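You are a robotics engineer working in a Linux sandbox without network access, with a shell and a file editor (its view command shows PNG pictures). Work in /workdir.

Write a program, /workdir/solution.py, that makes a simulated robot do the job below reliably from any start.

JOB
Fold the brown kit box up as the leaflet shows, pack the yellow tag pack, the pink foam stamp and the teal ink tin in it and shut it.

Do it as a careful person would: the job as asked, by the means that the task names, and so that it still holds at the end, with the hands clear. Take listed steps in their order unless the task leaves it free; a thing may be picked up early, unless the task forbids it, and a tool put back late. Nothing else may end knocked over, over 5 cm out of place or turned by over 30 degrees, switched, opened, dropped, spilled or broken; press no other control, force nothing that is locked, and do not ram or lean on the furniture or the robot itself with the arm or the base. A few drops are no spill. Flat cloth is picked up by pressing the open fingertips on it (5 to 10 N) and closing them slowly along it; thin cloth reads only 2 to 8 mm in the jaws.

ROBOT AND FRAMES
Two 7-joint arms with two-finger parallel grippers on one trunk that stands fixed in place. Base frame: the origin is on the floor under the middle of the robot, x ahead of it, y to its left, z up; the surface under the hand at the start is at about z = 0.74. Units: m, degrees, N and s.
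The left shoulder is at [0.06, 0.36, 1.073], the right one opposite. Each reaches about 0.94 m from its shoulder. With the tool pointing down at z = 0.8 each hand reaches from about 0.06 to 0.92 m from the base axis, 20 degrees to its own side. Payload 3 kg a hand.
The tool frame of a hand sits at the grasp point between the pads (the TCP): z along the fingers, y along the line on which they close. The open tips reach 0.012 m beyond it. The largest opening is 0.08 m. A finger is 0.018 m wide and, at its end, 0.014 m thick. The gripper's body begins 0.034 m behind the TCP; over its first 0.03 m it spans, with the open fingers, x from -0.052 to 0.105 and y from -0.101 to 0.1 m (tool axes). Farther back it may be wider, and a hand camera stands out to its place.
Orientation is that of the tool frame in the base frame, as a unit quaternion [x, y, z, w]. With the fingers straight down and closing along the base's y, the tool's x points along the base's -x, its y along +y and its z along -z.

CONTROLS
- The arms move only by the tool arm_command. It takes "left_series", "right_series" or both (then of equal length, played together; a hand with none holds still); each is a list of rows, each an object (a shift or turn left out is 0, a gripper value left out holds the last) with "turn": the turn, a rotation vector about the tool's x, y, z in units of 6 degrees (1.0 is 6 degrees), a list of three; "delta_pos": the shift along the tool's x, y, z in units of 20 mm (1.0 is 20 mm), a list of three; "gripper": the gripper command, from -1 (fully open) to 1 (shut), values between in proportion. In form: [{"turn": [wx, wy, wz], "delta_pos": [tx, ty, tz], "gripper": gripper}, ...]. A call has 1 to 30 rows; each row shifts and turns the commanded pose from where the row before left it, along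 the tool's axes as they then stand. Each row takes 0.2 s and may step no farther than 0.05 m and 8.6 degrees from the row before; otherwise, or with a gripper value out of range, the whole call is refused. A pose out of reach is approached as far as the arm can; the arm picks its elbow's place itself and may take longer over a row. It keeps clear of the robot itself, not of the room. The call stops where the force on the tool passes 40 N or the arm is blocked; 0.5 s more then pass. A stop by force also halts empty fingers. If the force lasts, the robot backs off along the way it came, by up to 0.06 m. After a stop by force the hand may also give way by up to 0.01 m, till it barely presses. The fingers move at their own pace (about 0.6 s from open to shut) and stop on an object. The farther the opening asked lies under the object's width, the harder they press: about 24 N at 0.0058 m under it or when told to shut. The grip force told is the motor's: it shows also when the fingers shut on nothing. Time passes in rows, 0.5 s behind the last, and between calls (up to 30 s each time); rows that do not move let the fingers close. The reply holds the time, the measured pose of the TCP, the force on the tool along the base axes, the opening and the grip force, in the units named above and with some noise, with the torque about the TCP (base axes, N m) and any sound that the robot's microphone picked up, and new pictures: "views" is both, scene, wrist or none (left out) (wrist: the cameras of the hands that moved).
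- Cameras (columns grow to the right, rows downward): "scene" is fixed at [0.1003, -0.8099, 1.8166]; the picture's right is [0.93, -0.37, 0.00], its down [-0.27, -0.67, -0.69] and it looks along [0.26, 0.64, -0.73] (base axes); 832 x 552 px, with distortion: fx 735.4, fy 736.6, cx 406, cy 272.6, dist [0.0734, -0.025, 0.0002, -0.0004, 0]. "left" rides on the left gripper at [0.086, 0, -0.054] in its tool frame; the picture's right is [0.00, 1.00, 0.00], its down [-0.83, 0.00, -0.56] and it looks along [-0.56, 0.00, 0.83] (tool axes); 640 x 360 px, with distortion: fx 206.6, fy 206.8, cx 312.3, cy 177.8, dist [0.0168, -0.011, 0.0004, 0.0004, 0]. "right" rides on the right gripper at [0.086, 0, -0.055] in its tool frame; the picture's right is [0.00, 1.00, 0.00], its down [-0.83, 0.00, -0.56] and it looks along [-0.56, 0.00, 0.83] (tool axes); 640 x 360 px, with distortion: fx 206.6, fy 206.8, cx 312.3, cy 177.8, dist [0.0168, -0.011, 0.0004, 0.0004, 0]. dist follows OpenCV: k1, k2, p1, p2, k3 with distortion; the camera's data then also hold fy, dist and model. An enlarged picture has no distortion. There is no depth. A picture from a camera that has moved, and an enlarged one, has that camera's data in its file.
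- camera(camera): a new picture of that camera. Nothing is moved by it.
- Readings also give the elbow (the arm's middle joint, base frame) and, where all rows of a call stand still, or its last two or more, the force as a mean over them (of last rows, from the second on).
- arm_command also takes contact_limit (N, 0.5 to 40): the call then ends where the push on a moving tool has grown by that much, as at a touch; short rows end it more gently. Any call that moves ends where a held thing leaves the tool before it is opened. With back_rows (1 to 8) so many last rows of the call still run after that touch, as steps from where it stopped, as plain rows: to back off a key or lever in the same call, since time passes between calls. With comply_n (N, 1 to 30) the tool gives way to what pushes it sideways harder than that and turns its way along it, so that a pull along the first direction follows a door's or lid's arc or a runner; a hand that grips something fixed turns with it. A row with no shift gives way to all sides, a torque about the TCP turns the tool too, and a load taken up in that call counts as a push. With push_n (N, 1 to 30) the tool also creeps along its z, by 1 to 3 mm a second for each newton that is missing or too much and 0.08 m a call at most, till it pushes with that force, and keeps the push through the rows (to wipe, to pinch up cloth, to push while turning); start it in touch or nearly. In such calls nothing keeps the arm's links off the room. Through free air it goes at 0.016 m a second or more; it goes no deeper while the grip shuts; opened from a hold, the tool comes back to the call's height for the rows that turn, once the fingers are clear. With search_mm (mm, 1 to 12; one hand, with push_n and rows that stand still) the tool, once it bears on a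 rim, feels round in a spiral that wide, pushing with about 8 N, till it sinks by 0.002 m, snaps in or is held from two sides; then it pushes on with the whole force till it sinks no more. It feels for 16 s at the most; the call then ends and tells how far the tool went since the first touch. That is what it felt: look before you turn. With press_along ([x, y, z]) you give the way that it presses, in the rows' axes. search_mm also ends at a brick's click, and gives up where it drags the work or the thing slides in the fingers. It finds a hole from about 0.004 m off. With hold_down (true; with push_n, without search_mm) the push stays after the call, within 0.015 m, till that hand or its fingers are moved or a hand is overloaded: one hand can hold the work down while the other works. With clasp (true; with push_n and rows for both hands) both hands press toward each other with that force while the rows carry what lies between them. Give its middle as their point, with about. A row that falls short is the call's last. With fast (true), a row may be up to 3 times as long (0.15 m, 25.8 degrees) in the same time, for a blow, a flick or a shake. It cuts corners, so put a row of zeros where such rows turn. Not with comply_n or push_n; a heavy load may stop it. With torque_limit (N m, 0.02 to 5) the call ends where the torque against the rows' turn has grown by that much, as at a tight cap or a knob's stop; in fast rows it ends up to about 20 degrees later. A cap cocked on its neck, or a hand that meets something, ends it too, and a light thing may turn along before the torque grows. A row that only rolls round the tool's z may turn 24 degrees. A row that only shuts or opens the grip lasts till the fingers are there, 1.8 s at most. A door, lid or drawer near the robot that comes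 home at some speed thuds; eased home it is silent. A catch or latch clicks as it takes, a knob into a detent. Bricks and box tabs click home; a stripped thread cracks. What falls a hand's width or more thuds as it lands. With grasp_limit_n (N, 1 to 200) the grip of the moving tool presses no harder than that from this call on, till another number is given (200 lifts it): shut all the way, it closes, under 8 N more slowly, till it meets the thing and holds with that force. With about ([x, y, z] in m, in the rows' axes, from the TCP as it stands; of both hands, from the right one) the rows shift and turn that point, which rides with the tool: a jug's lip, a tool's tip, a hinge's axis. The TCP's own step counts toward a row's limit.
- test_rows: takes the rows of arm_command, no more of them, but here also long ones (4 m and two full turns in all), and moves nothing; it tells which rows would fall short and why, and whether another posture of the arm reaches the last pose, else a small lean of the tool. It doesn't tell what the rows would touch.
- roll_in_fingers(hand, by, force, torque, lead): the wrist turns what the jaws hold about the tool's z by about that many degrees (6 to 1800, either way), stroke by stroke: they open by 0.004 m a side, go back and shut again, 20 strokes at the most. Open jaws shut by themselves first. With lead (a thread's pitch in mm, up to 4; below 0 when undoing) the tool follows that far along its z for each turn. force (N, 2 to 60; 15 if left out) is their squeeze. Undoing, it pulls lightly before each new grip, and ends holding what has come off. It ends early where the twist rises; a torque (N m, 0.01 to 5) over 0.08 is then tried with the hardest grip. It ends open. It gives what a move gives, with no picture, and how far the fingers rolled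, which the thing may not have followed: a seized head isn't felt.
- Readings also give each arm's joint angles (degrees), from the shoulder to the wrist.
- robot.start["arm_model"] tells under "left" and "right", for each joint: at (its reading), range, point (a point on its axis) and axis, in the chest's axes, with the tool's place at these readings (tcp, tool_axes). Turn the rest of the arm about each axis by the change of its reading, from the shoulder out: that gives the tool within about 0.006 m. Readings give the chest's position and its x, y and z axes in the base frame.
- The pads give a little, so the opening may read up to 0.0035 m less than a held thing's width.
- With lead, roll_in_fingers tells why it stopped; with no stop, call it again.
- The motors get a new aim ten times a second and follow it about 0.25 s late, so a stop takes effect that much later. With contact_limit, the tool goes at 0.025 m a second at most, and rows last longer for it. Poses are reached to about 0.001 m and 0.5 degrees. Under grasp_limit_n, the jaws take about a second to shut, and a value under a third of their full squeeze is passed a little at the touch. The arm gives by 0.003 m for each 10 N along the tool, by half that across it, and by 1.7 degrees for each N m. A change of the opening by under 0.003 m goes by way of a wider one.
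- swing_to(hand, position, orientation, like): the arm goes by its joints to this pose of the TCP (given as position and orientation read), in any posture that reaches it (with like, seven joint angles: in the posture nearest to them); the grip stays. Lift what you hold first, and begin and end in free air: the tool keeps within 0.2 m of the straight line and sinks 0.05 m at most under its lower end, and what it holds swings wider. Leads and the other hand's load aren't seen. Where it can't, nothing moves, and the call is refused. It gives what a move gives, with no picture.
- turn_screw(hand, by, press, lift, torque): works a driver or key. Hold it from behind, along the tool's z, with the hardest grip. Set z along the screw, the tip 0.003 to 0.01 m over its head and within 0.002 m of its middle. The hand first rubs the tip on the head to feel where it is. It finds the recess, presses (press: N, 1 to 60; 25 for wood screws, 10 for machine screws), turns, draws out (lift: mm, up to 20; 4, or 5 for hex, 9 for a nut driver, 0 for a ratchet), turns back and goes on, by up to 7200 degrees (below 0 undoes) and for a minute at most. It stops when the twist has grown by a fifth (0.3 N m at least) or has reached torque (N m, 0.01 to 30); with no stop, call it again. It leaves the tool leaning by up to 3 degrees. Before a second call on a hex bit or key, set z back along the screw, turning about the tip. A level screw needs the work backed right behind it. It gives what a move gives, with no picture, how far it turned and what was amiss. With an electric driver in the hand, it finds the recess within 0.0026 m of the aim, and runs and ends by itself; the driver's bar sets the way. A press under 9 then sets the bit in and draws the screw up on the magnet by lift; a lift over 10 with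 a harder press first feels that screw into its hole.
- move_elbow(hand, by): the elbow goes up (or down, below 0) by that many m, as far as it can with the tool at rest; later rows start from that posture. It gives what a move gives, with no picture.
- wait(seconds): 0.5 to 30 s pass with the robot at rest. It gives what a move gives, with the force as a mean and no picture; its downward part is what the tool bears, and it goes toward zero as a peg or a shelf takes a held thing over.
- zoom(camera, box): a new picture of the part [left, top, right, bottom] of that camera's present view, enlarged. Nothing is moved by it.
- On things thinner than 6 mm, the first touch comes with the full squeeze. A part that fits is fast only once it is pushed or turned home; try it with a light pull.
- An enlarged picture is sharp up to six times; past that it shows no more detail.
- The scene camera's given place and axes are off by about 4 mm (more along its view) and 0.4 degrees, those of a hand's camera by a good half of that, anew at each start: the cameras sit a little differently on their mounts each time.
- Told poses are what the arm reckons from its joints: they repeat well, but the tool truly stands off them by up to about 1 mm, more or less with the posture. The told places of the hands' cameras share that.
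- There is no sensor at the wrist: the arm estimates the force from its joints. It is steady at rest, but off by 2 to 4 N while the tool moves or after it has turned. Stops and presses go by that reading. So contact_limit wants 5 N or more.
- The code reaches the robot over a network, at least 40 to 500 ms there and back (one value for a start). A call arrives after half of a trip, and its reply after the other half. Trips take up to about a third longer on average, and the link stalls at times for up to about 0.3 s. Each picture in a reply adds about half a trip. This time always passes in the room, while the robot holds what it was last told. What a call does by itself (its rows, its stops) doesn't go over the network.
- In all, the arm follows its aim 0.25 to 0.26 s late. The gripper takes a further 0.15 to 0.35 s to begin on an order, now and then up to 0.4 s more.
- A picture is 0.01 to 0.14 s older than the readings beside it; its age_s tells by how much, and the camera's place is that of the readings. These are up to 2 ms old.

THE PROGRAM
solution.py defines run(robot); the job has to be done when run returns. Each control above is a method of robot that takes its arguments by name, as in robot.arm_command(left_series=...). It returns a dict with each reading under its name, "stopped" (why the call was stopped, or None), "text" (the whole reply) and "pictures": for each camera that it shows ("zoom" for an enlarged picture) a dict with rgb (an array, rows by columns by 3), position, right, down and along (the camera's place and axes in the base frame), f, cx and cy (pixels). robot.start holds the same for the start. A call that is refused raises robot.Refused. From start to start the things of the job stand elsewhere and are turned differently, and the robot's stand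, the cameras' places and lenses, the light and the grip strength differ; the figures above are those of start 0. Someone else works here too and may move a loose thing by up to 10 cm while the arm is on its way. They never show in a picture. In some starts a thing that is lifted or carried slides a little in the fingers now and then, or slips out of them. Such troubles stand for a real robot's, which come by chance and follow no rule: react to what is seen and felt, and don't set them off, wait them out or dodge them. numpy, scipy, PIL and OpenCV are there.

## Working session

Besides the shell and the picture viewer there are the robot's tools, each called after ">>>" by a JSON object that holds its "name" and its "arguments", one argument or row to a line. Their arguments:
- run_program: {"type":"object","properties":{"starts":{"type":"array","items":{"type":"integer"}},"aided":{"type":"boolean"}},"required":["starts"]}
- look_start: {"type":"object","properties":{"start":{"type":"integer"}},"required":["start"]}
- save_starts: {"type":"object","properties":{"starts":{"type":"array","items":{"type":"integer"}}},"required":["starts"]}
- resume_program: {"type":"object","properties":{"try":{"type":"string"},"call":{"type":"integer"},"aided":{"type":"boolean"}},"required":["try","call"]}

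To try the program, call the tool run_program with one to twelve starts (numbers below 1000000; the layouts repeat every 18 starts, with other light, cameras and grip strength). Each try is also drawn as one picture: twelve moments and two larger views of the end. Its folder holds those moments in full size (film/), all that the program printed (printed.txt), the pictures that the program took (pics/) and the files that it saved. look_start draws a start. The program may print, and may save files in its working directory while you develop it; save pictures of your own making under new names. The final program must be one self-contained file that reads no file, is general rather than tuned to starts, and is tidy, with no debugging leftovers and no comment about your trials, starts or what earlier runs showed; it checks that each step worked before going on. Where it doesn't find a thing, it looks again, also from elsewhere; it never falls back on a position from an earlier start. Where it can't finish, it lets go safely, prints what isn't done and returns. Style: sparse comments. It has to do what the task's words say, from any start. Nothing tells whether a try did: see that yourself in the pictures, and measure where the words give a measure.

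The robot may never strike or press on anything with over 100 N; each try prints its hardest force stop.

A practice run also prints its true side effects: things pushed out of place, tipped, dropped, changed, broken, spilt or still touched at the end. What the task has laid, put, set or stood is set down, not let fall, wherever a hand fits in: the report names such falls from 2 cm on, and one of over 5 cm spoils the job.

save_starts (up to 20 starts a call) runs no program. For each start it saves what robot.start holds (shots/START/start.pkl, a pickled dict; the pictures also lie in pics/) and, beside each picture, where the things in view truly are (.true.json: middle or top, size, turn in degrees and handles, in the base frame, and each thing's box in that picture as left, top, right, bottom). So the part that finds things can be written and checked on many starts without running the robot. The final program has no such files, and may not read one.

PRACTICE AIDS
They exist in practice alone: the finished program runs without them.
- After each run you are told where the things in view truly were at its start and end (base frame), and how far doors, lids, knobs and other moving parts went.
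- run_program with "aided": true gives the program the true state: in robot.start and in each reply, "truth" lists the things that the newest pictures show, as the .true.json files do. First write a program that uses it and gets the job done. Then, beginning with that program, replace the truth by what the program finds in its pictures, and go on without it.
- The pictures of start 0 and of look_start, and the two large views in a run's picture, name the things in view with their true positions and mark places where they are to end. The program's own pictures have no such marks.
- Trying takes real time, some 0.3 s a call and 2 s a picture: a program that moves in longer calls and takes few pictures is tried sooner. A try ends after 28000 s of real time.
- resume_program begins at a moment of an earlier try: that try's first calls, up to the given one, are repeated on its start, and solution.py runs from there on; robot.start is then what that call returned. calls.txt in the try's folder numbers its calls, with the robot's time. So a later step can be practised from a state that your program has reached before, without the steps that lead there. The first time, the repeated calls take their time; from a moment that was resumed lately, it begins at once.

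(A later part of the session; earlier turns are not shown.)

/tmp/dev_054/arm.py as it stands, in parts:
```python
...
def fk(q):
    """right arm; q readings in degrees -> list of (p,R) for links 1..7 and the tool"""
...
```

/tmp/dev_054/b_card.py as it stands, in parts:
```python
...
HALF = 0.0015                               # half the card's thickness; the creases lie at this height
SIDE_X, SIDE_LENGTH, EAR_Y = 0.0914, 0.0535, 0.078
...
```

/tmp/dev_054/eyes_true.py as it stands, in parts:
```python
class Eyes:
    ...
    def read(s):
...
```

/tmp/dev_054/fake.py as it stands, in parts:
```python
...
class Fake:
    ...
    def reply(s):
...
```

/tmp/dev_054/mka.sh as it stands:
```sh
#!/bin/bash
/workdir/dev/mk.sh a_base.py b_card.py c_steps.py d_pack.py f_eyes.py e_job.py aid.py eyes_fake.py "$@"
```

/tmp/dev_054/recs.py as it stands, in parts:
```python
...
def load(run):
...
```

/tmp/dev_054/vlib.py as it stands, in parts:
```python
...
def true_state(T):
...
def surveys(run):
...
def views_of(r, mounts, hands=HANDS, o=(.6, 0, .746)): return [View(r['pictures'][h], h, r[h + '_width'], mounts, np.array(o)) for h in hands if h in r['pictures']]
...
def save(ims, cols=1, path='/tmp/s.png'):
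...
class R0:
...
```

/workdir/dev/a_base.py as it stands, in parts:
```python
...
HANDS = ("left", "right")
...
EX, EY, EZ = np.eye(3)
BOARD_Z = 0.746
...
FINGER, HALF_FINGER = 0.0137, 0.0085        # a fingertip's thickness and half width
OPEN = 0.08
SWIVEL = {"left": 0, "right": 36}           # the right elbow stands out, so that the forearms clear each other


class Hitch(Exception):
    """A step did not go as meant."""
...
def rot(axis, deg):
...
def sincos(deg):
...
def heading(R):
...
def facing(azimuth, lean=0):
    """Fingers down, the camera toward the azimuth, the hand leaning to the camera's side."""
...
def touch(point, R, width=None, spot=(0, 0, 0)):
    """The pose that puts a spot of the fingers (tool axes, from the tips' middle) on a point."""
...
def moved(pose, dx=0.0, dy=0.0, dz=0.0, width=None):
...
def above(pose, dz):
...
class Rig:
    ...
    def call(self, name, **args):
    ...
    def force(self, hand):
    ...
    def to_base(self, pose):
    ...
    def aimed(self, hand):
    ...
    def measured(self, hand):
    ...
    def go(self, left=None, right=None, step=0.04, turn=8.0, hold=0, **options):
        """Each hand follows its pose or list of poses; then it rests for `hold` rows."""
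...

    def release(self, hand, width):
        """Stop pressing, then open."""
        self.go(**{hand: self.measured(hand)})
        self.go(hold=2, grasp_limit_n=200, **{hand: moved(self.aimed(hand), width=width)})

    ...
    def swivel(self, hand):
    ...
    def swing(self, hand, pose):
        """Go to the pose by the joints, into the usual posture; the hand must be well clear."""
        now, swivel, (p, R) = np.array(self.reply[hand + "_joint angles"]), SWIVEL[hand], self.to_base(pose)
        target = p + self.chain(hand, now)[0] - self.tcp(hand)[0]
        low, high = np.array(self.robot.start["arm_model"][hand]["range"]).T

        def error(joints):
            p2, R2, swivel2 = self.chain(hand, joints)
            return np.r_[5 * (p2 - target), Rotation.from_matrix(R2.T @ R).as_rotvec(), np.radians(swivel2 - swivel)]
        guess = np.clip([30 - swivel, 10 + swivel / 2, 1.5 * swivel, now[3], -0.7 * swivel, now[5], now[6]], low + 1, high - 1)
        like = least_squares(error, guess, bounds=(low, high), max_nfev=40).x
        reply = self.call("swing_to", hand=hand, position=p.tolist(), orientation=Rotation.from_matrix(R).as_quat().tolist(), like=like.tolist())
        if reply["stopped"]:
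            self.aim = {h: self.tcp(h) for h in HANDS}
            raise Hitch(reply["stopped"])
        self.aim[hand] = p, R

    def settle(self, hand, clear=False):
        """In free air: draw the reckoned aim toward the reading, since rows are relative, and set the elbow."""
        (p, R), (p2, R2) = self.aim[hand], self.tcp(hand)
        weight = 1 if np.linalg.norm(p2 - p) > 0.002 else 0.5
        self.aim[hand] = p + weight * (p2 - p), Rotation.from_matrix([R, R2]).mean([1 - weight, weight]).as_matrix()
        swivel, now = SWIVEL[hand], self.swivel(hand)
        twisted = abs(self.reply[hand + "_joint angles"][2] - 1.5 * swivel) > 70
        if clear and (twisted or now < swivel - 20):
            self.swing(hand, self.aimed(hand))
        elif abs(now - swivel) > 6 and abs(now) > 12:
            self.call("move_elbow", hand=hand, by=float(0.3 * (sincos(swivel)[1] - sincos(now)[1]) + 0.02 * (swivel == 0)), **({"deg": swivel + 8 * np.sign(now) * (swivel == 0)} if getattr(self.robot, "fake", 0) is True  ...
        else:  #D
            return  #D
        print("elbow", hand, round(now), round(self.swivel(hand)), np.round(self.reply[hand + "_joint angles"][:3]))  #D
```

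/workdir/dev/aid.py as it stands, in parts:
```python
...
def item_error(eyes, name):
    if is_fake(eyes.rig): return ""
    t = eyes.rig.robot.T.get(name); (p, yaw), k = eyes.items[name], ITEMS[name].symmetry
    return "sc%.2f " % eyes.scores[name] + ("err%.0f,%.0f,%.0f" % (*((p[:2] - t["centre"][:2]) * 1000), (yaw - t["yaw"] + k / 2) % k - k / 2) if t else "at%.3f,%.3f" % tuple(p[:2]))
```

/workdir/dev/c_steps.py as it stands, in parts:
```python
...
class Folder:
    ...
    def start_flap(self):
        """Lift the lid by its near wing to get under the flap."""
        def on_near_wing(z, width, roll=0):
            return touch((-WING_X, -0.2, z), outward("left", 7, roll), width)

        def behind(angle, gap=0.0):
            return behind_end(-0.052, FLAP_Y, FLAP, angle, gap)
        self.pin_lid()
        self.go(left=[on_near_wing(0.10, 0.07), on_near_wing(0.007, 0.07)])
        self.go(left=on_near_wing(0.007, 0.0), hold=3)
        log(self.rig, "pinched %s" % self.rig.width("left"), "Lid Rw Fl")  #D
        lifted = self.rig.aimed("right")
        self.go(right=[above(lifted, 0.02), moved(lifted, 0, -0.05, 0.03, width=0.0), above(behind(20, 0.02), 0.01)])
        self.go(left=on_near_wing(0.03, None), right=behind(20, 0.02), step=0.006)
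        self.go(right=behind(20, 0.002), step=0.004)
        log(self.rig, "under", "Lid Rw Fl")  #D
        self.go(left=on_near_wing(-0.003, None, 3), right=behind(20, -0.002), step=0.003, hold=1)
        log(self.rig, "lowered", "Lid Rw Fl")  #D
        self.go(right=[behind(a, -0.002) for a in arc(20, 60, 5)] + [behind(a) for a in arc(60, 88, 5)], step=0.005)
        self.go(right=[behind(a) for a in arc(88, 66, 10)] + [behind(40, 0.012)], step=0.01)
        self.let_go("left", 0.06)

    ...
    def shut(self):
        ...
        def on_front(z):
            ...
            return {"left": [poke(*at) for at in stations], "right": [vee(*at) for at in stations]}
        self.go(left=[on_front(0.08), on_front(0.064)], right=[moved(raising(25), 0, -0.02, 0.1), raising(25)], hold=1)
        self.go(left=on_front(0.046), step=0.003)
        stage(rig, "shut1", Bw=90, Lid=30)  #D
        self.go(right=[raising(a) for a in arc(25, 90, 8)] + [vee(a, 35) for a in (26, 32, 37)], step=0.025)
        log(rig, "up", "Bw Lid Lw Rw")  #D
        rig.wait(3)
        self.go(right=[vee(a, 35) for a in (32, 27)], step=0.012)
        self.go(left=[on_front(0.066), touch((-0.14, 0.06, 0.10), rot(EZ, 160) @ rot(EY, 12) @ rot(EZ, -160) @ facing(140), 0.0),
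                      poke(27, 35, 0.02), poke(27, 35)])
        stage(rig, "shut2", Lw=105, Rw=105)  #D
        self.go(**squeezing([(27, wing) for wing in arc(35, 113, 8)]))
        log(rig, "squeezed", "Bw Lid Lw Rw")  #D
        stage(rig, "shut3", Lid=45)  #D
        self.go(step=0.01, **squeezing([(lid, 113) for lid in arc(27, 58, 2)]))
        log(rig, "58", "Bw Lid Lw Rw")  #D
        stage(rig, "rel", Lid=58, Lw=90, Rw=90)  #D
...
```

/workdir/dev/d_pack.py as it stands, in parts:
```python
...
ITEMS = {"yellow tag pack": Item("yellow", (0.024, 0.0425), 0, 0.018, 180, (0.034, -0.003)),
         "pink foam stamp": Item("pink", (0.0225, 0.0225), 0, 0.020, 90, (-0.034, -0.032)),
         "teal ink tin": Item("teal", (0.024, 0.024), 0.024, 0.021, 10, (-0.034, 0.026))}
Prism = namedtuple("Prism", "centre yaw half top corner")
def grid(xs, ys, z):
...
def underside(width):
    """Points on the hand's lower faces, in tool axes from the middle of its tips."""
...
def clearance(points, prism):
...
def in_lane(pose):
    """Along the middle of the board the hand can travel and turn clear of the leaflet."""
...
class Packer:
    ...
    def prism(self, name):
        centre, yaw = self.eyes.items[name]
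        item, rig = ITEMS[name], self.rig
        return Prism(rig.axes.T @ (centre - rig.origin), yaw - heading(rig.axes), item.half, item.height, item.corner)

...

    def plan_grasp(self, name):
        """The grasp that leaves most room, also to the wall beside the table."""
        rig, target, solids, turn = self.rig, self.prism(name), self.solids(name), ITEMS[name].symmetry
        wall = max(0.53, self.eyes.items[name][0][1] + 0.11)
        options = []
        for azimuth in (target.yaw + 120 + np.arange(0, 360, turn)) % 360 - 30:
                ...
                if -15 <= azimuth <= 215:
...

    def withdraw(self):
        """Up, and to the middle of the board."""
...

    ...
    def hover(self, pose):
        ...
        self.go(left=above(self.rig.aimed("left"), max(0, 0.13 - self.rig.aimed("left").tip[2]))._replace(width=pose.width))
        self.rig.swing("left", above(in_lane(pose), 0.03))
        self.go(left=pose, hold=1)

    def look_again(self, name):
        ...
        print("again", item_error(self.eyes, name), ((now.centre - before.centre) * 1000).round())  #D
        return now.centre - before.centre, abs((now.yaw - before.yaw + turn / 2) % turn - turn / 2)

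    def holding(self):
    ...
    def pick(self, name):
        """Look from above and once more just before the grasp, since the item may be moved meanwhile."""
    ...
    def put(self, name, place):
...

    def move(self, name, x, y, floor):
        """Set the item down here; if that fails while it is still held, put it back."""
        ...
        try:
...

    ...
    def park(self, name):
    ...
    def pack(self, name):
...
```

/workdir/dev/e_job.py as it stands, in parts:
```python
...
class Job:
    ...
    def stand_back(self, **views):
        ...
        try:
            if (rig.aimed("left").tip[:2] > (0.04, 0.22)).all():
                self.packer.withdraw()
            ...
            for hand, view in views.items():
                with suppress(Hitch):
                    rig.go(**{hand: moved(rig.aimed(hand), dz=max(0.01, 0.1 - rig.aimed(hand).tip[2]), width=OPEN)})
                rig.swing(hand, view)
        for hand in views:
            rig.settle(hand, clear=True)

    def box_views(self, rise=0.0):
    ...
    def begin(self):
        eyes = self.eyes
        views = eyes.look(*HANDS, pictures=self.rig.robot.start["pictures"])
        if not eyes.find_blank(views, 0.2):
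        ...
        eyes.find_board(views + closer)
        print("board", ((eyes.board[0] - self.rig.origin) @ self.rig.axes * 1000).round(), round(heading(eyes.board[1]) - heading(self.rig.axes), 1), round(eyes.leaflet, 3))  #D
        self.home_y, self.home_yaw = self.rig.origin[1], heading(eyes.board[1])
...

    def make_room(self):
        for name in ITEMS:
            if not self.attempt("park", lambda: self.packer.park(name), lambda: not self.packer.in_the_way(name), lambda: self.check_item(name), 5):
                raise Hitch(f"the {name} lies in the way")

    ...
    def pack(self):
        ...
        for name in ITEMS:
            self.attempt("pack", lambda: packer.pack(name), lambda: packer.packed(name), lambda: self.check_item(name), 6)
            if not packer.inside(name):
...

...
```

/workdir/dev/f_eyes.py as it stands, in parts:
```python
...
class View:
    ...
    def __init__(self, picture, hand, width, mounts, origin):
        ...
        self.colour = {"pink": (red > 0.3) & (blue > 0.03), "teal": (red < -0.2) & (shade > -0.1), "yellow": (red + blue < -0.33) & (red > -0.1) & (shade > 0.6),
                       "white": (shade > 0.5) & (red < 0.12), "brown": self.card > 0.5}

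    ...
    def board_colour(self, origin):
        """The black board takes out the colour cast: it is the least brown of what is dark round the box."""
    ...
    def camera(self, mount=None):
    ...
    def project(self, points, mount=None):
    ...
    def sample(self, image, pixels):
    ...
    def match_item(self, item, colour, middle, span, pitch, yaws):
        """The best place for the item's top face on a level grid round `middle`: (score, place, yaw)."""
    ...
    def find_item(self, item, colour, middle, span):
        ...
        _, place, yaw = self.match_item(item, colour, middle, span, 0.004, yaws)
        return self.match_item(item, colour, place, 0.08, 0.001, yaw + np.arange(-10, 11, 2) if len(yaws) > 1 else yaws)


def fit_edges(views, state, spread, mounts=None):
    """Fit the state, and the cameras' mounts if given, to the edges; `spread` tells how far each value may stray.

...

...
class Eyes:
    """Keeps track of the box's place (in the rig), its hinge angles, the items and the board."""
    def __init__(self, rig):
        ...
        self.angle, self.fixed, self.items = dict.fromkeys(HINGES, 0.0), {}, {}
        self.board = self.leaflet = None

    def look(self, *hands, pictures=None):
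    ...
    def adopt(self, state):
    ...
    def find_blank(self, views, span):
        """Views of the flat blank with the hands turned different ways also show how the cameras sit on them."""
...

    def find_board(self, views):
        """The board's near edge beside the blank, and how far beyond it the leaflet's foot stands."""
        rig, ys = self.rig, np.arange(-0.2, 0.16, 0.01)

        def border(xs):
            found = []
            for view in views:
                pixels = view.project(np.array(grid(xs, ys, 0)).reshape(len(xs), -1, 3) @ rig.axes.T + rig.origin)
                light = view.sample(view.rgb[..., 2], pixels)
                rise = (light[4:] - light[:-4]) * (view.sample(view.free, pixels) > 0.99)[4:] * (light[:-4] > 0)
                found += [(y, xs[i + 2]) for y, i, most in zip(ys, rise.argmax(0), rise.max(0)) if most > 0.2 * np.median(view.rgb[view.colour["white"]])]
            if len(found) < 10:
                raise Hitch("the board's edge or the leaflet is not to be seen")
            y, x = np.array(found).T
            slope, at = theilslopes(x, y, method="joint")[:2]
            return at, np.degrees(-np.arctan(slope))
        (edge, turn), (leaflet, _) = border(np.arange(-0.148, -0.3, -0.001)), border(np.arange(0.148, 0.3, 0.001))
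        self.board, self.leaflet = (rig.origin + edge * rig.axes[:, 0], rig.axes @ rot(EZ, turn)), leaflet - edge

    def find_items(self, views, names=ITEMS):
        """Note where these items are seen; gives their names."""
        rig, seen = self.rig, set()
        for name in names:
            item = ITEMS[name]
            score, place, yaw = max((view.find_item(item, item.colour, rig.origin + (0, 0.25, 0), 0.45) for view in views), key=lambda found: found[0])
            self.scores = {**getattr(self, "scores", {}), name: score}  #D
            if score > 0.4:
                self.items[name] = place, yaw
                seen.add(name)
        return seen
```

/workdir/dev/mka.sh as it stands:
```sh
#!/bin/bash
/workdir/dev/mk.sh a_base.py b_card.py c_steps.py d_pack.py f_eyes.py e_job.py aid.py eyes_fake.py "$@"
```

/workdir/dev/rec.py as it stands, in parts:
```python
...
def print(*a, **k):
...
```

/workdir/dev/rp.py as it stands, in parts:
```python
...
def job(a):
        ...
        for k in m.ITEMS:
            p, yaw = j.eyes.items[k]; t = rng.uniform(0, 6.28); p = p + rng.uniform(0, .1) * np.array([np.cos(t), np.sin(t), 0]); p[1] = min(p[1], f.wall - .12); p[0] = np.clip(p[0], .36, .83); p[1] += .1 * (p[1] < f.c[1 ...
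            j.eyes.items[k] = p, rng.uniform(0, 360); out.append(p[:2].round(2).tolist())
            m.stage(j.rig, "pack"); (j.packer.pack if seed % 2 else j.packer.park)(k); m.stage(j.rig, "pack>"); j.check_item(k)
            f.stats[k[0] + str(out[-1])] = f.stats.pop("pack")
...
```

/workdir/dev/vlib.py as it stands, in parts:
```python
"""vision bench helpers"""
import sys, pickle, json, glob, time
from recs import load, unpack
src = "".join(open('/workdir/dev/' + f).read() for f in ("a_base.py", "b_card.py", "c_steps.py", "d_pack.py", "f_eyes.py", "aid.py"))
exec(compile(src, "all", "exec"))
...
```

```bash
cd /workdir/dev; python3 - <<'E'
from recs import *
for run,R in (('055_start5',range(302,309)),('056_start5',(307,))):
  E=load(run)
  for i in R: r=E[i][2]; print(i,r['time'],r['left_force'],r['left_wrist_torque'],r['left_position'],r['left_joint angles'])
print(E[307][2]['text'][:60], [l for l in E[307][2]['text'].splitlines() if not l.startswith(('left_','right_','chest'))])
E
```

```text
302 526.0 [-0.8, 0.2, -1.7] [-0.35, 0.05, 0.21] [0.4935, 0.0006, 0.8235] [14.1, 26.7, 24.2, 131.5, 15.3, 13.0, -66.6]
303 527.8 [-7.8, 2.2, 20.8] [-0.26, 0.05, 0.16] [0.4935, -0.0005, 0.8147] [14.3, 28.2, 24.0, 131.1, 14.9, 11.7, -66.7]
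304 531.8 [-6.8, 1.7, 19.7] [-0.34, 0.02, 0.12] [0.4937, -0.0006, 0.8146] [14.3, 28.2, 24.0, 131.1, 14.9, 11.8, -66.7]
305 535.5 [-6.5, 2.2, 19.8] [-0.32, -0.01, 0.11] [0.4938, -0.0007, 0.8146] [14.3, 28.3, 24.0, 131.0, 14.9, 11.7, -66.7]
306 536.5 [-6.5, 3.1, 20.0] [-0.32, 0.0, 0.09] [0.4939, -0.0007, 0.8146] [14.3, 28.3, 24.0, 131.0, 14.9, 11.7, -66.7]
307 537.5 [-0.6, 0.4, 1.0] [-0.27, 0.09, 0.01] [0.4938, -0.0005, 0.8155] [14.1, 28.1, 24.2, 131.2, 14.9, 11.8, -66.7]
308 538.3 [-1.2, -0.9, -1.1] [-0.24, -0.11, -0.02] [0.4937, 0.0001, 0.8409] [13.1, 24.1, 25.3, 132.0, 15.5, 14.8, -66.1]
307 559.1 [-0.7, -0.7, 1.9] [-0.25, 0.04, 0.03] [0.4938, 0.0003, 0.8148] [14.1, 28.1, 24.2, 131.2, 14.9, 11.8, -66.7]
time: 559.1
left_position: [0.4938, 0.0003, 0.8148]
left_ori ['time: 559.1', "left joints allow a turn about the tool's z of: [200.0, -220.0]", 'stops so far: 1, the hardest at 40 N', 'stopped in row 2 (left hand): the force on the tool passed its limit at 40 N (the readings are from after the stop); the commanded pose is now the measured one']
```

```bash
cd /workdir/dev; python3 - <<'E'
from recs import *
from arm import fk
import glob, os
for d in sorted(glob.glob('/workdir/runs/05[45]_*')):
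    E=load(os.path.basename(d)); o=[]
    for i,(n,kw,r,tag) in enumerate(E):
        if n=='swing_to':
            h=kw['hand']; q0=np.array([e[2] for e in E[:i] if h+'_joint angles' in e[2]][-1][h+'_joint angles']); q1=np.array(kw['like'])
            P=np.array([fk(q0+(q1-q0)*t)[7][0] for t in np.linspace(0,1,11)]); dev=P-np.linspace(P[0],P[-1],11); k=np.linalg.norm(dev,axis=1).argmax()
            o.append(h[0]+str((dev[k]*1000).round().astype(int).tolist()).replace(' ','')+('REFUSED' if 'refused' in r else ' %.0f'%np.abs(np.array(r[h+'_joint angles'])-q1).max()))
    print(d[-10:],*o[:7])
E
```

```text
054_start0 r[-46,-3,-86] 1 r[-28,6,-49] 1
54_start14 r[-16,6,-35] 1 r[-10,5,-20] 2 r[-8,3,-15] 1
054_start2 r[-50,-6,-96] 1 r[-26,6,-45] 1
054_start7 r[-44,-8,-87] 2
054_start8 r[-19,8,-41] 1 r[-4,5,-9] 2
055_start1 r[-20,6,-43] 2 r[-8,3,-12] 2 l[21,-2,0] 1 l[18,-1,-2] 1 l[19,-4,-2] 1
55_start10 r[-25,8,-54]REFUSED
55_start13 r[-38,-2,-76] 2 l[20,-7,-4] 2 l[12,-5,-4] 3 l[28,-6,0] 5 l[-3,7,-4] 2
55_start16 r[-15,8,-33] 2 l[2,2,-4] 2 l[11,0,-1] 3 l[4,0,-1] 1 l[35,-3,0] 0 l[0,0,0] 0 l[0,8,-4] 2
055_start2 r[-50,-6,-96] 0 r[-25,6,-44] 1 l[10,-4,-5] 0 l[21,-9,1] 7 l[27,-12,2] 9
055_start5 r[-35,7,-72] 1 l[10,-2,0] 1 l[7,-2,-4] 1 l[28,-9,0] 2
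```

```bash
cd /workdir/dev; python3 - <<'E'
def sub(f, a, b, n=1):
    s=open(f).read(); assert s.count(a)>=1, (f,a); open(f,'w').write(s.replace(a,b) if n==0 else s.replace(a,b,n))
sub('a_base.py','''        """Go to the pose by the joints, into the usual posture; the hand must be well clear."""
        now, swivel, (p, R) = np.array(self.reply[hand + "_joint angles"]), SWIVEL[hand], self.to_base(pose)
''','''        """Go to the pose by the joints, into an untwisted posture with the elbow on its usual side; the hand must be well clear."""
        now, swivel, (p, R) = np.array(self.reply[hand + "_joint angles"]), SWIVEL[hand] / 2, self.to_base(pose)
''')
s=open('a_base.py').read(); i=s.index('        swivel, now = SWIVEL[hand], self.swivel(hand)')
s=s[:i]+'''        swivel = SWIVEL[hand]
        twisted = abs(self.reply[hand + "_joint angles"][2] - 1.5 * swivel) > 70
        if clear and (twisted or self.swivel(hand) < swivel - 24):
            with suppress(Hitch):
                self.swing(hand, self.aimed(hand))
        now = self.swivel(hand)
        if abs(now - swivel) > 6 and (abs(now) > 12 or swivel * now > 0):
            self.call("move_elbow", hand=hand, by=float(0.3 * (sincos(swivel)[1] - sincos(now)[1]) + 0.02 * (swivel == 0)), **({"deg": swivel + 8 * np.sign(now) * (swivel == 0)} if getattr(self.robot, "fake", 0) is True else {}))
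            print("elbow", hand, round(now), round(self.swivel(hand)), np.round(self.reply[hand + "_joint angles"][:3]))  #D
'''
open('a_base.py','w').write(s)
sub('a_base.py','''    def release(self, hand, width):
        """Stop pressing, then open."""
        self.go(**{hand: self.measured(hand)})
''','''    def ease(self, hand):
        """Stop pressing, gently."""
        if np.linalg.norm(self.force(hand)) > 6:
            self.go(step=0.003, **{hand: self.measured(hand)})

    def release(self, hand, width):
        self.ease(hand)
''')
sub('a_base.py','OPEN = 0.08\n','OPEN = 0.08\nLEFT_SHOULDER = np.array([0.06, 0.36, 1.073])\n')
sub('c_steps.py','''        lifted = self.rig.aimed("right")
        self.go(right=[above(lifted, 0.02), moved(lifted, 0, -0.05, 0.03, width=0.0)''','''        pin = self.rig.aimed("right")
        self.rig.ease("right")
        self.go(right=[above(pin, 0.02), moved(pin, 0, -0.05, 0.03, width=0.0)''')
sub('c_steps.py','''        self.go(left=[on_front(0.066), touch''','''        self.go(left=on_front(0.062), step=0.003)
        self.go(left=[on_front(0.066), touch''')
sub('e_job.py','''            if (rig.aimed("left").tip[:2] > (0.04, 0.22)).all():''','''            for hand in views:
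                rig.ease(hand)
            if (rig.aimed("left").tip[:2] > (0.04, 0.22)).all():''')

s=open('d_pack.py').read()
i=s.index('    def plan_grasp'); j=s.index('    def withdraw')
s=s[:i]+'''    def stretch(self, pose):
        """How much farther the wrist could go from the shoulder."""
        p, R = self.rig.to_base(pose)
        x, y, z = (p - LEFT_SHOULDER) @ R
        return 0.712 - np.hypot(np.hypot(x, y) - 0.088, z - 0.21)

    def plan_grasp(self, name):
        """The grasp that leaves most room, also to the wall beside the table; the hand leans only to reach far."""
        rig, target, solids = self.rig, self.prism(name), self.solids(name)
        wall = max(0.53, self.eyes.items[name][0][1] + 0.11)
        azimuths = (target.yaw + 15 + np.arange(0, 360, ITEMS[name].symmetry)) % 360 - 15
        leans = (0, 8, 15, 22) if self.stretch(touch(target.centre, facing(90))) < 0.01 else (0,)
        options = []
        for azimuth, lean, tilt, play, height in product(azimuths[azimuths < 215], leans, (0, 4, -4, 8, -8), (0.009, 0.005), (0.006, 0.012)):
            pose = touch(target.centre + height * EZ, facing(azimuth, lean) @ rot(EX, tilt), 2 * (target.half[0] + play))
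            points = underside(pose.width) @ pose.R.T + pose.tip
            room = min(wall - (points @ rig.axes[1] + rig.origin[1]).max(), points[:, 2].min() - max(target.centre[2], 0) + 0.003,
                       self.stretch(pose), *(clearance(points, solid) for solid in solids))
            cost = 0.4 * height - 0.5 * play + 3e-4 * abs(tilt) + 0.002 * (lean > 0) + 1e-4 * lean + 1e-5 * abs(azimuth - 100)
            options.append((min(room, 0.006) - cost, room, pose))
        print("plan", name, "room %.0f az %.0f" % ((best := max(options, key=lambda option: option[0]))[1] * 1000, heading(best[2].R)), best[2].tip.round(3), np.degrees(np.arcsin(best[2].R[2, :2])).round())  #D
        return max(options, key=lambda option: option[0])[2]

'''+s[j:]
i=s.index('    def move(self')
s=s[:i]+'''    def free_spot(self, name, R):
        start = self.prism(name).centre
        others = [self.prism(other) for other in self.eyes.items if other != name]
        shape = np.r_[underside(0.064) @ R.T + 0.006 * EZ, grid((-.024, .024), (-.043, 0, .043), 0)]
        spots = np.array(grid(np.arange(-0.11, 0.08, 0.02), np.arange(0.27, 0.36, 0.02), 0))
        spots = [spot for spot in spots if (self.rig.origin + self.rig.axes @ spot)[0] > 0.42]
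        return max(spots, key=lambda spot: min(0.02, *(clearance(shape + spot, o) for o in others)) - 0.02 * np.linalg.norm(spot - start))

    def move(self, name, slot=None):
        """Set the item down in its slot; without one, or when grasped at a slant, on a free spot. If that fails, put it back."""
        grasp = self.pick(name)._replace(width=None)
        lean = -np.degrees(np.arcsin(grasp.R[2, 0]))
        place = np.r_[slot, 2 * HALF] if slot and lean < 4 else self.free_spot(name, facing(90, lean))
        try:
            self.put(name, touch(place + (grasp.tip[2] - self.prism(name).centre[2] + 0.001) * EZ, facing(90, lean)))
        except Hitch:
            if self.holding():
                self.put(name, grasp)
            raise
        self.set_down.add(name)

    def in_the_way(self, name):
        """Whether the item lies where the blank will be pushed."""
        edge = np.array(grid(np.linspace(-0.18, 0.092, 40), (0.16, 0.18, 0.199), 0))
        return clearance(edge, self.prism(name)) < 0.005

    def packed(self, name):
        return name in self.set_down and np.linalg.norm(self.prism(name).centre[:2] - ITEMS[name].slot) < 0.012
'''
s=s.replace('''        return Prism(rig.axes.T @ (centre - rig.origin), yaw - heading(rig.axes), item.half, item.height, item.corner)''',
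 '''        return Prism(rig.axes.T @ (centre - rig.origin), yaw - heading(rig.axes), item.half, centre[2] - BOARD_Z + item.height, item.corner)''')
s=s.replace('''        self.rig.swing("left", above(in_lane(pose), 0.03))
        self.go(left=pose, hold=1)
''','''        with suppress(Hitch):
            self.rig.swing("left", above(in_lane(pose), 0.03))
        self.go(left=[in_lane(pose), pose], hold=1)
''')
s=s.replace('return now.centre - before.centre, abs(','return (now.centre - before.centre)[:2], abs(')
open('d_pack.py','w').write(s)
sub('e_job.py','self.packer.park(name)','self.packer.move(name)')
sub('e_job.py','packer.pack(name)','packer.move(name, ITEMS[name].slot)')
sub('f_eyes.py','''        return self.match_item(item, colour, place, 0.08, 0.001, yaw + np.arange(-10, 11, 2) if len(yaws) > 1 else yaws)
''','''        score, place, yaw = self.match_item(item, colour, place, 0.08, 0.001, yaw + np.arange(-10, 11, 2) if len(yaws) > 1 else yaws)
        sight = place + item.height * EZ - self.camera()[0]
        return score, place + sight * self.ground(place, max(item.half) + 0.018) / min(sight[2], -0.01), yaw

    def ground(self, place, radius):
        """The level round this place, by its colour: card lies above the board, the white table below it."""
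        pixels = self.project(place + radius * np.array([(*sincos(a), 0) for a in range(0, 360, 6)]))
        seen, card, white = (self.sample(mask & self.free, pixels).sum() for mask in (True, self.colour["brown"], self.colour["white"]))
        return 2 * HALF if card > 0.4 * seen else np.interp(white / (seen + 1), (0.45, 0.9), (0, -0.006))
''')
sub('rp.py','(j.packer.pack if seed % 2 else j.packer.park)(k)','j.packer.move(k, m.ITEMS[k].slot if seed % 2 else None)')
sub('rp.py','np.clip(p[0], .36, .83)','np.clip(p[0], .38, .93)')
sub('aid.py','''("err%.0f,%.0f,%.0f" % (*((p[:2] - t["centre"][:2]) * 1000), ''','''("err%.0f,%.0f,%.0f,%.0f" % (*((p + ITEMS[name].height / 2 * EZ - t["centre"]) * 1000), ''')
E
cat > ib.py <<'E'
from vlib import *
for run in sys.argv[1:]:
    S = surveys(run); rig = R0(); eyes = Eyes(rig); rig.robot = type('x', (), {'T': {}})()
    P=[s for s in S if s[1] is None]
    V = views_of(S[0][2], eyes.mounts); eyes.find_blank(V, .2); V2=[v for s in P[1:3] for v in views_of(s[2], eyes.mounts)][:2]; eyes.find_blank(V + V2, 0); o=[]
    for i,tag,r,T in S:
        if tag in ('pack','park','pack>') and 'left' in r['pictures'] and len(o)<int(os.environ.get('N',14)):
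            rig.robot.T=T; eyes.adopt(true_state(T)); seen=eyes.find_items(views_of(r,eyes.mounts,['left'],o=rig.origin))
            k = min(ITEMS, key=lambda k: np.linalg.norm(np.subtract(T[k]['centre'], r['left_position'])) if k in T else 9)
            o.append(f"{i}{k[0]}:"+(item_error(eyes,k) if k in seen else 'NO%.2f'%eyes.scores[k]).replace('sc0','').replace(' err',' '))
    print(run,*o,sep=' | ')
E
sed -i 's/^import sys, pickle/import os, sys, pickle/' vlib.py
export OMP_NUM_THREADS=1; ./mka.sh; python3 ib.py 054_start0 055_start16 055_start13 055_start5 & python3 rp.py 4 | sed -E 's/ [^ ]*wall=[12][0-9](cam|body)//g' | grep ' .*:'; wait
```

```text
054_start0 | 7p:.83 -2,0,0,1 | 9p:.85 -2,0,0,1 | 23p:.83 -2,-1,0,-1 | 25p:.85 -2,-1,0,-1 | 274y:.69 -0,-0,0,0 | 276y:.74 1,-1,0,0 | 285p:NO0.00 | 289p:.75 -0,-2,0,0 | 291y:.68 -1,-1,0,-1 | 293y:.70 -0,-1,0,1 | 304y:.65 -2,-0,0,-1 | 307p:.84 -2,1,0,0 | 309p:.86 -2,-0,0,0 | 320y:.64 -1,-0,0,0
055_start16 | 11y:.62 1,1,0,-1 | 13y:.62 1,1,0,0 | 272y:.61 1,2,0,-1 | 274y:.65 1,2,0,-1 | 282y:NO0.19 | 286t:.88 -2,-1,1,4 | 292y:.60 -0,2,0,-1 | 294y:.61 -0,1,0,-1 | 306y:.67 -0,-1,0,-1 | 313p:.66 -1,-0,1,2 | 315p:.62 -2,0,0,-1 | 321p:.65 -2,-1,0,-3 | 323p:.55 -8,-2,4,-3 | 329y:.66 -1,-1,0,1
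055_start13 | 246y:.64 0,0,0,2 | 248y:.71 0,0,0,2 | 260y:.67 -0,0,0,0 | 267p:.83 -1,1,0,0 | 269p:.86 -1,1,0,0 | 281y:.66 0,0,0,-2 | 288t:.90 -1,2,0,-1 | 290t:NO0.12 | 295y:.68 0,-1,0,0 | 299t:.81 -1,2,0,-1 | 305t:.86 -1,2,0,-1 | 307t:.80 -1,2,0,-1 | 319t:.86 -1,2,0,-5
055_start5 | 244y:.66 -2,-2,0,-1 | 246y:.68 -2,-2,0,-1 | 258y:.64 -2,3,0,0 | 265p:.83 -3,1,0,0 | 267p:.86 -3,1,0,0 | 279y:.63 -1,1,0,0 | 286t:.86 -2,2,1,3 | 288t:.75 -2,-0,-1,3 | 300t:.86 -2,2,0,0
(2, 6) p[0.38, 0.37]:Jl=3q4
(13, 27) y[0.64, 0.29]:leaf=7lbody
```

```bash
cd /workdir/dev; cat > pv.py <<'E'
from vlib import *
ims=[]
for a in sys.argv[1:]:
    run,c=a.split(':'); i,tag,r,T=[s for s in surveys(run) if s[0]==int(c)][0]; o=np.r_[true_state(T)[:2],.746]
    v=views_of(r,{h:np.zeros(6) for h in HANDS},o=o)[0]; print(a,np.exp(v.board_colour(o))-4,{k[0]:T[k]['centre'] for k in ITEMS})
    m=np.zeros_like(v.rgb)
    for k,c in (('white',(200,200,200)),('brown',(150,100,40)),('pink',(255,0,200)),('teal',(0,200,200)),('yellow',(255,255,0))): m[v.colour[k]]=c
    ims+=[v.rgb.clip(0,255).astype(np.uint8),(m*(.5+.5*v.free[...,None])).astype(np.uint8)]
save(ims,2)
E
python3 pv.py 055_start16:323 055_start13:290
```

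```text
055_start16:323 [42.6167 40.9955 39.8705] {'y': [0.677, -0.078, 0.758], 'p': [0.863, 0.471, 0.75], 't': [0.704, 0.452, 0.754]}
055_start13:290 [28.3481 26.6771 25.1112] {'y': [0.556, -0.078, 0.758], 'p': [0.488, -0.11, 0.759], 't': [0.622, 0.294, 0.756]}
```

View /tmp/s.png

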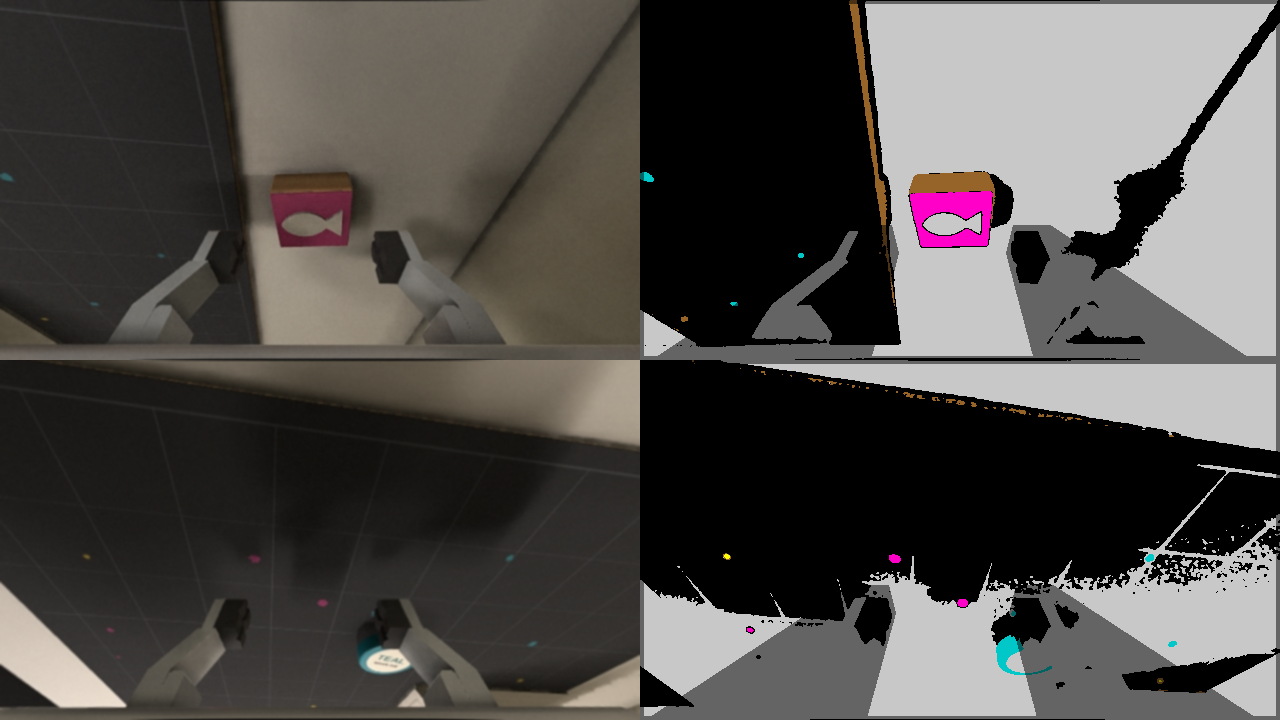

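```bash
cd /workdir/dev; python3 - <<'E'
def sub(f, a, b, n=1):
    s=open(f).read(); assert s.count(a)>=1, (f,a); open(f,'w').write(s.replace(a,b) if n==0 else s.replace(a,b,n))
s=open('f_eyes.py').read()
i=s.index('        score, place, yaw = self.match_item(item, colour, place, 0.08'); j=s.index('def fit_edges')
s=s[:i]+'''        return self.match_item(item, colour, place, 0.08, 0.001, yaw + np.arange(-10, 11, 2) if len(yaws) > 1 else yaws)


'''+s[j:]
i=s.index('    def find_board')
s=s[:i]+'''    def find_board(self, views):
        """The board's near edge beside the blank, how far beyond it the leaflet's foot stands, and the board's end behind the items."""
        rig = self.rig

        def border(way, steps, lines):
            """Where it turns light, going this way along each line: the distance and the turn of that border."""
            found = []
            for view in views:
                spots = steps[:, None, None] * way + lines[:, None] * np.cross(EZ, way)
                pixels = view.project(spots @ rig.axes.T + rig.origin)
                light = view.sample(view.rgb[..., 2], pixels)
                rise = (light[4:] - light[:-4]) * (view.sample(view.free, pixels) > 0.99)[4:] * (light[:-4] > 0)
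                least = 0.2 * np.median(view.rgb[view.shade > 0.8])
                found += [(steps[i + 2], line) for line, i, most in zip(lines, rise.argmax(0), rise.max(0)) if most > least]
            if len(found) < 10:
                raise Hitch("the board's edge or the leaflet is not to be seen")
            slope, distance = theilslopes(*np.array(found).T, method="joint")[:2]
            return distance, np.degrees(-np.arctan(slope))
        (edge, turn), (leaflet, _) = (border(way, np.arange(0.148, 0.3, 0.001), np.arange(-0.16, 0.16, 0.01)) for way in (-EX, EX))
        self.board, self.leaflet = (rig.origin - edge * rig.axes[:, 0], rig.axes @ rot(EZ, turn)), leaflet + edge
        with suppress(Hitch):
            self.board_end = border(EY, np.arange(0.3, 0.55, 0.001), np.arange(-0.15, 0.15, 0.01))[0]

    def ground(self, place):
        """The level under an item: the box's base lies above the board, the table below it."""
        if (abs(self.rig.axes.T @ (place - self.rig.origin))[:2] < (SIDE_X, EAR_Y)).all():
            return 2 * HALF
        x, y, _ = (place - self.board[0]) @ self.board[1]
        return np.interp(max(-x, y - self.board_end), (0, 0.02, 0.028), (0, -0.003, -0.006))

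    def find_items(self, views, names=ITEMS):
        """Note where these items are seen; gives their names."""
        seen = set()
        for name in names:
            item = ITEMS[name]
            found = [(*view.find_item(item, item.colour, self.rig.origin + (0, 0.25, 0), 0.45), view) for view in views]
            score, place, yaw, view = max(found, key=lambda option: option[0])
            self.scores = {**getattr(self, "scores", {}), name: score}  #D
            if score > 0.4:
                sight = place + item.height * EZ - view.camera()[0]
                self.items[name] = place + sight * self.ground(place) / sight[2], yaw
                seen.add(name)
        return seen
'''
s=s.replace('        self.board = self.leaflet = None\n','        self.board, self.leaflet, self.board_end = None, None, np.inf\n').replace('(shade > 0.5) & (red < 0.12)','(shade > 0.6) & (red < 0.12)')
open('f_eyes.py','w').write(s)
sub('e_job.py','round(eyes.leaflet, 3))  #D','round(eyes.leaflet, 3), round(eyes.board_end, 3))  #D')
sub('ib.py','eyes.find_blank(V + V2, 0); o=[]','eyes.find_blank(V + V2, 0); eyes.find_board(V + V2); o=["%.3f %.3f %.1f"%(eyes.leaflet,eyes.board_end,heading(eyes.board[1])-heading(rig.axes))]')
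E
export OMP_NUM_THREADS=1; ./mka.sh; N=1 python3 ib.py 054_start{0,2,7,8,14} 055_start{1,5,13} | tr '\n' ' '; python3 ib.py 055_start16
```

```text
054_start0 | 0.350 0.435 0.0 054_start2 | 0.348 0.436 0.0 054_start7 | 0.350 0.436 0.0 054_start8 | 0.349 0.437 0.0 054_start14 | 0.351 0.438 0.0 055_start1 | 0.350 0.437 0.0 055_start5 | 0.347 0.436 0.0 055_start13 | 0.350 0.437 0.0 055_start16 | 0.351 0.437 0.0 | 11y:.62 1,1,0,-1 | 13y:.62 1,1,0,0 | 272y:.61 1,2,0,-1 | 274y:.64 1,2,0,-1 | 282y:NO0.19 | 286t:.88 -2,-1,1,4 | 292y:.60 -0,2,0,-1 | 294y:.61 -0,1,0,-1 | 306y:.67 -0,-1,0,-1 | 313p:.66 -1,-0,0,2 | 315p:.62 -2,1,0,-1 | 321p:.65 -2,-1,0,-3 | 323p:.55 -3,-2,0,-3
```

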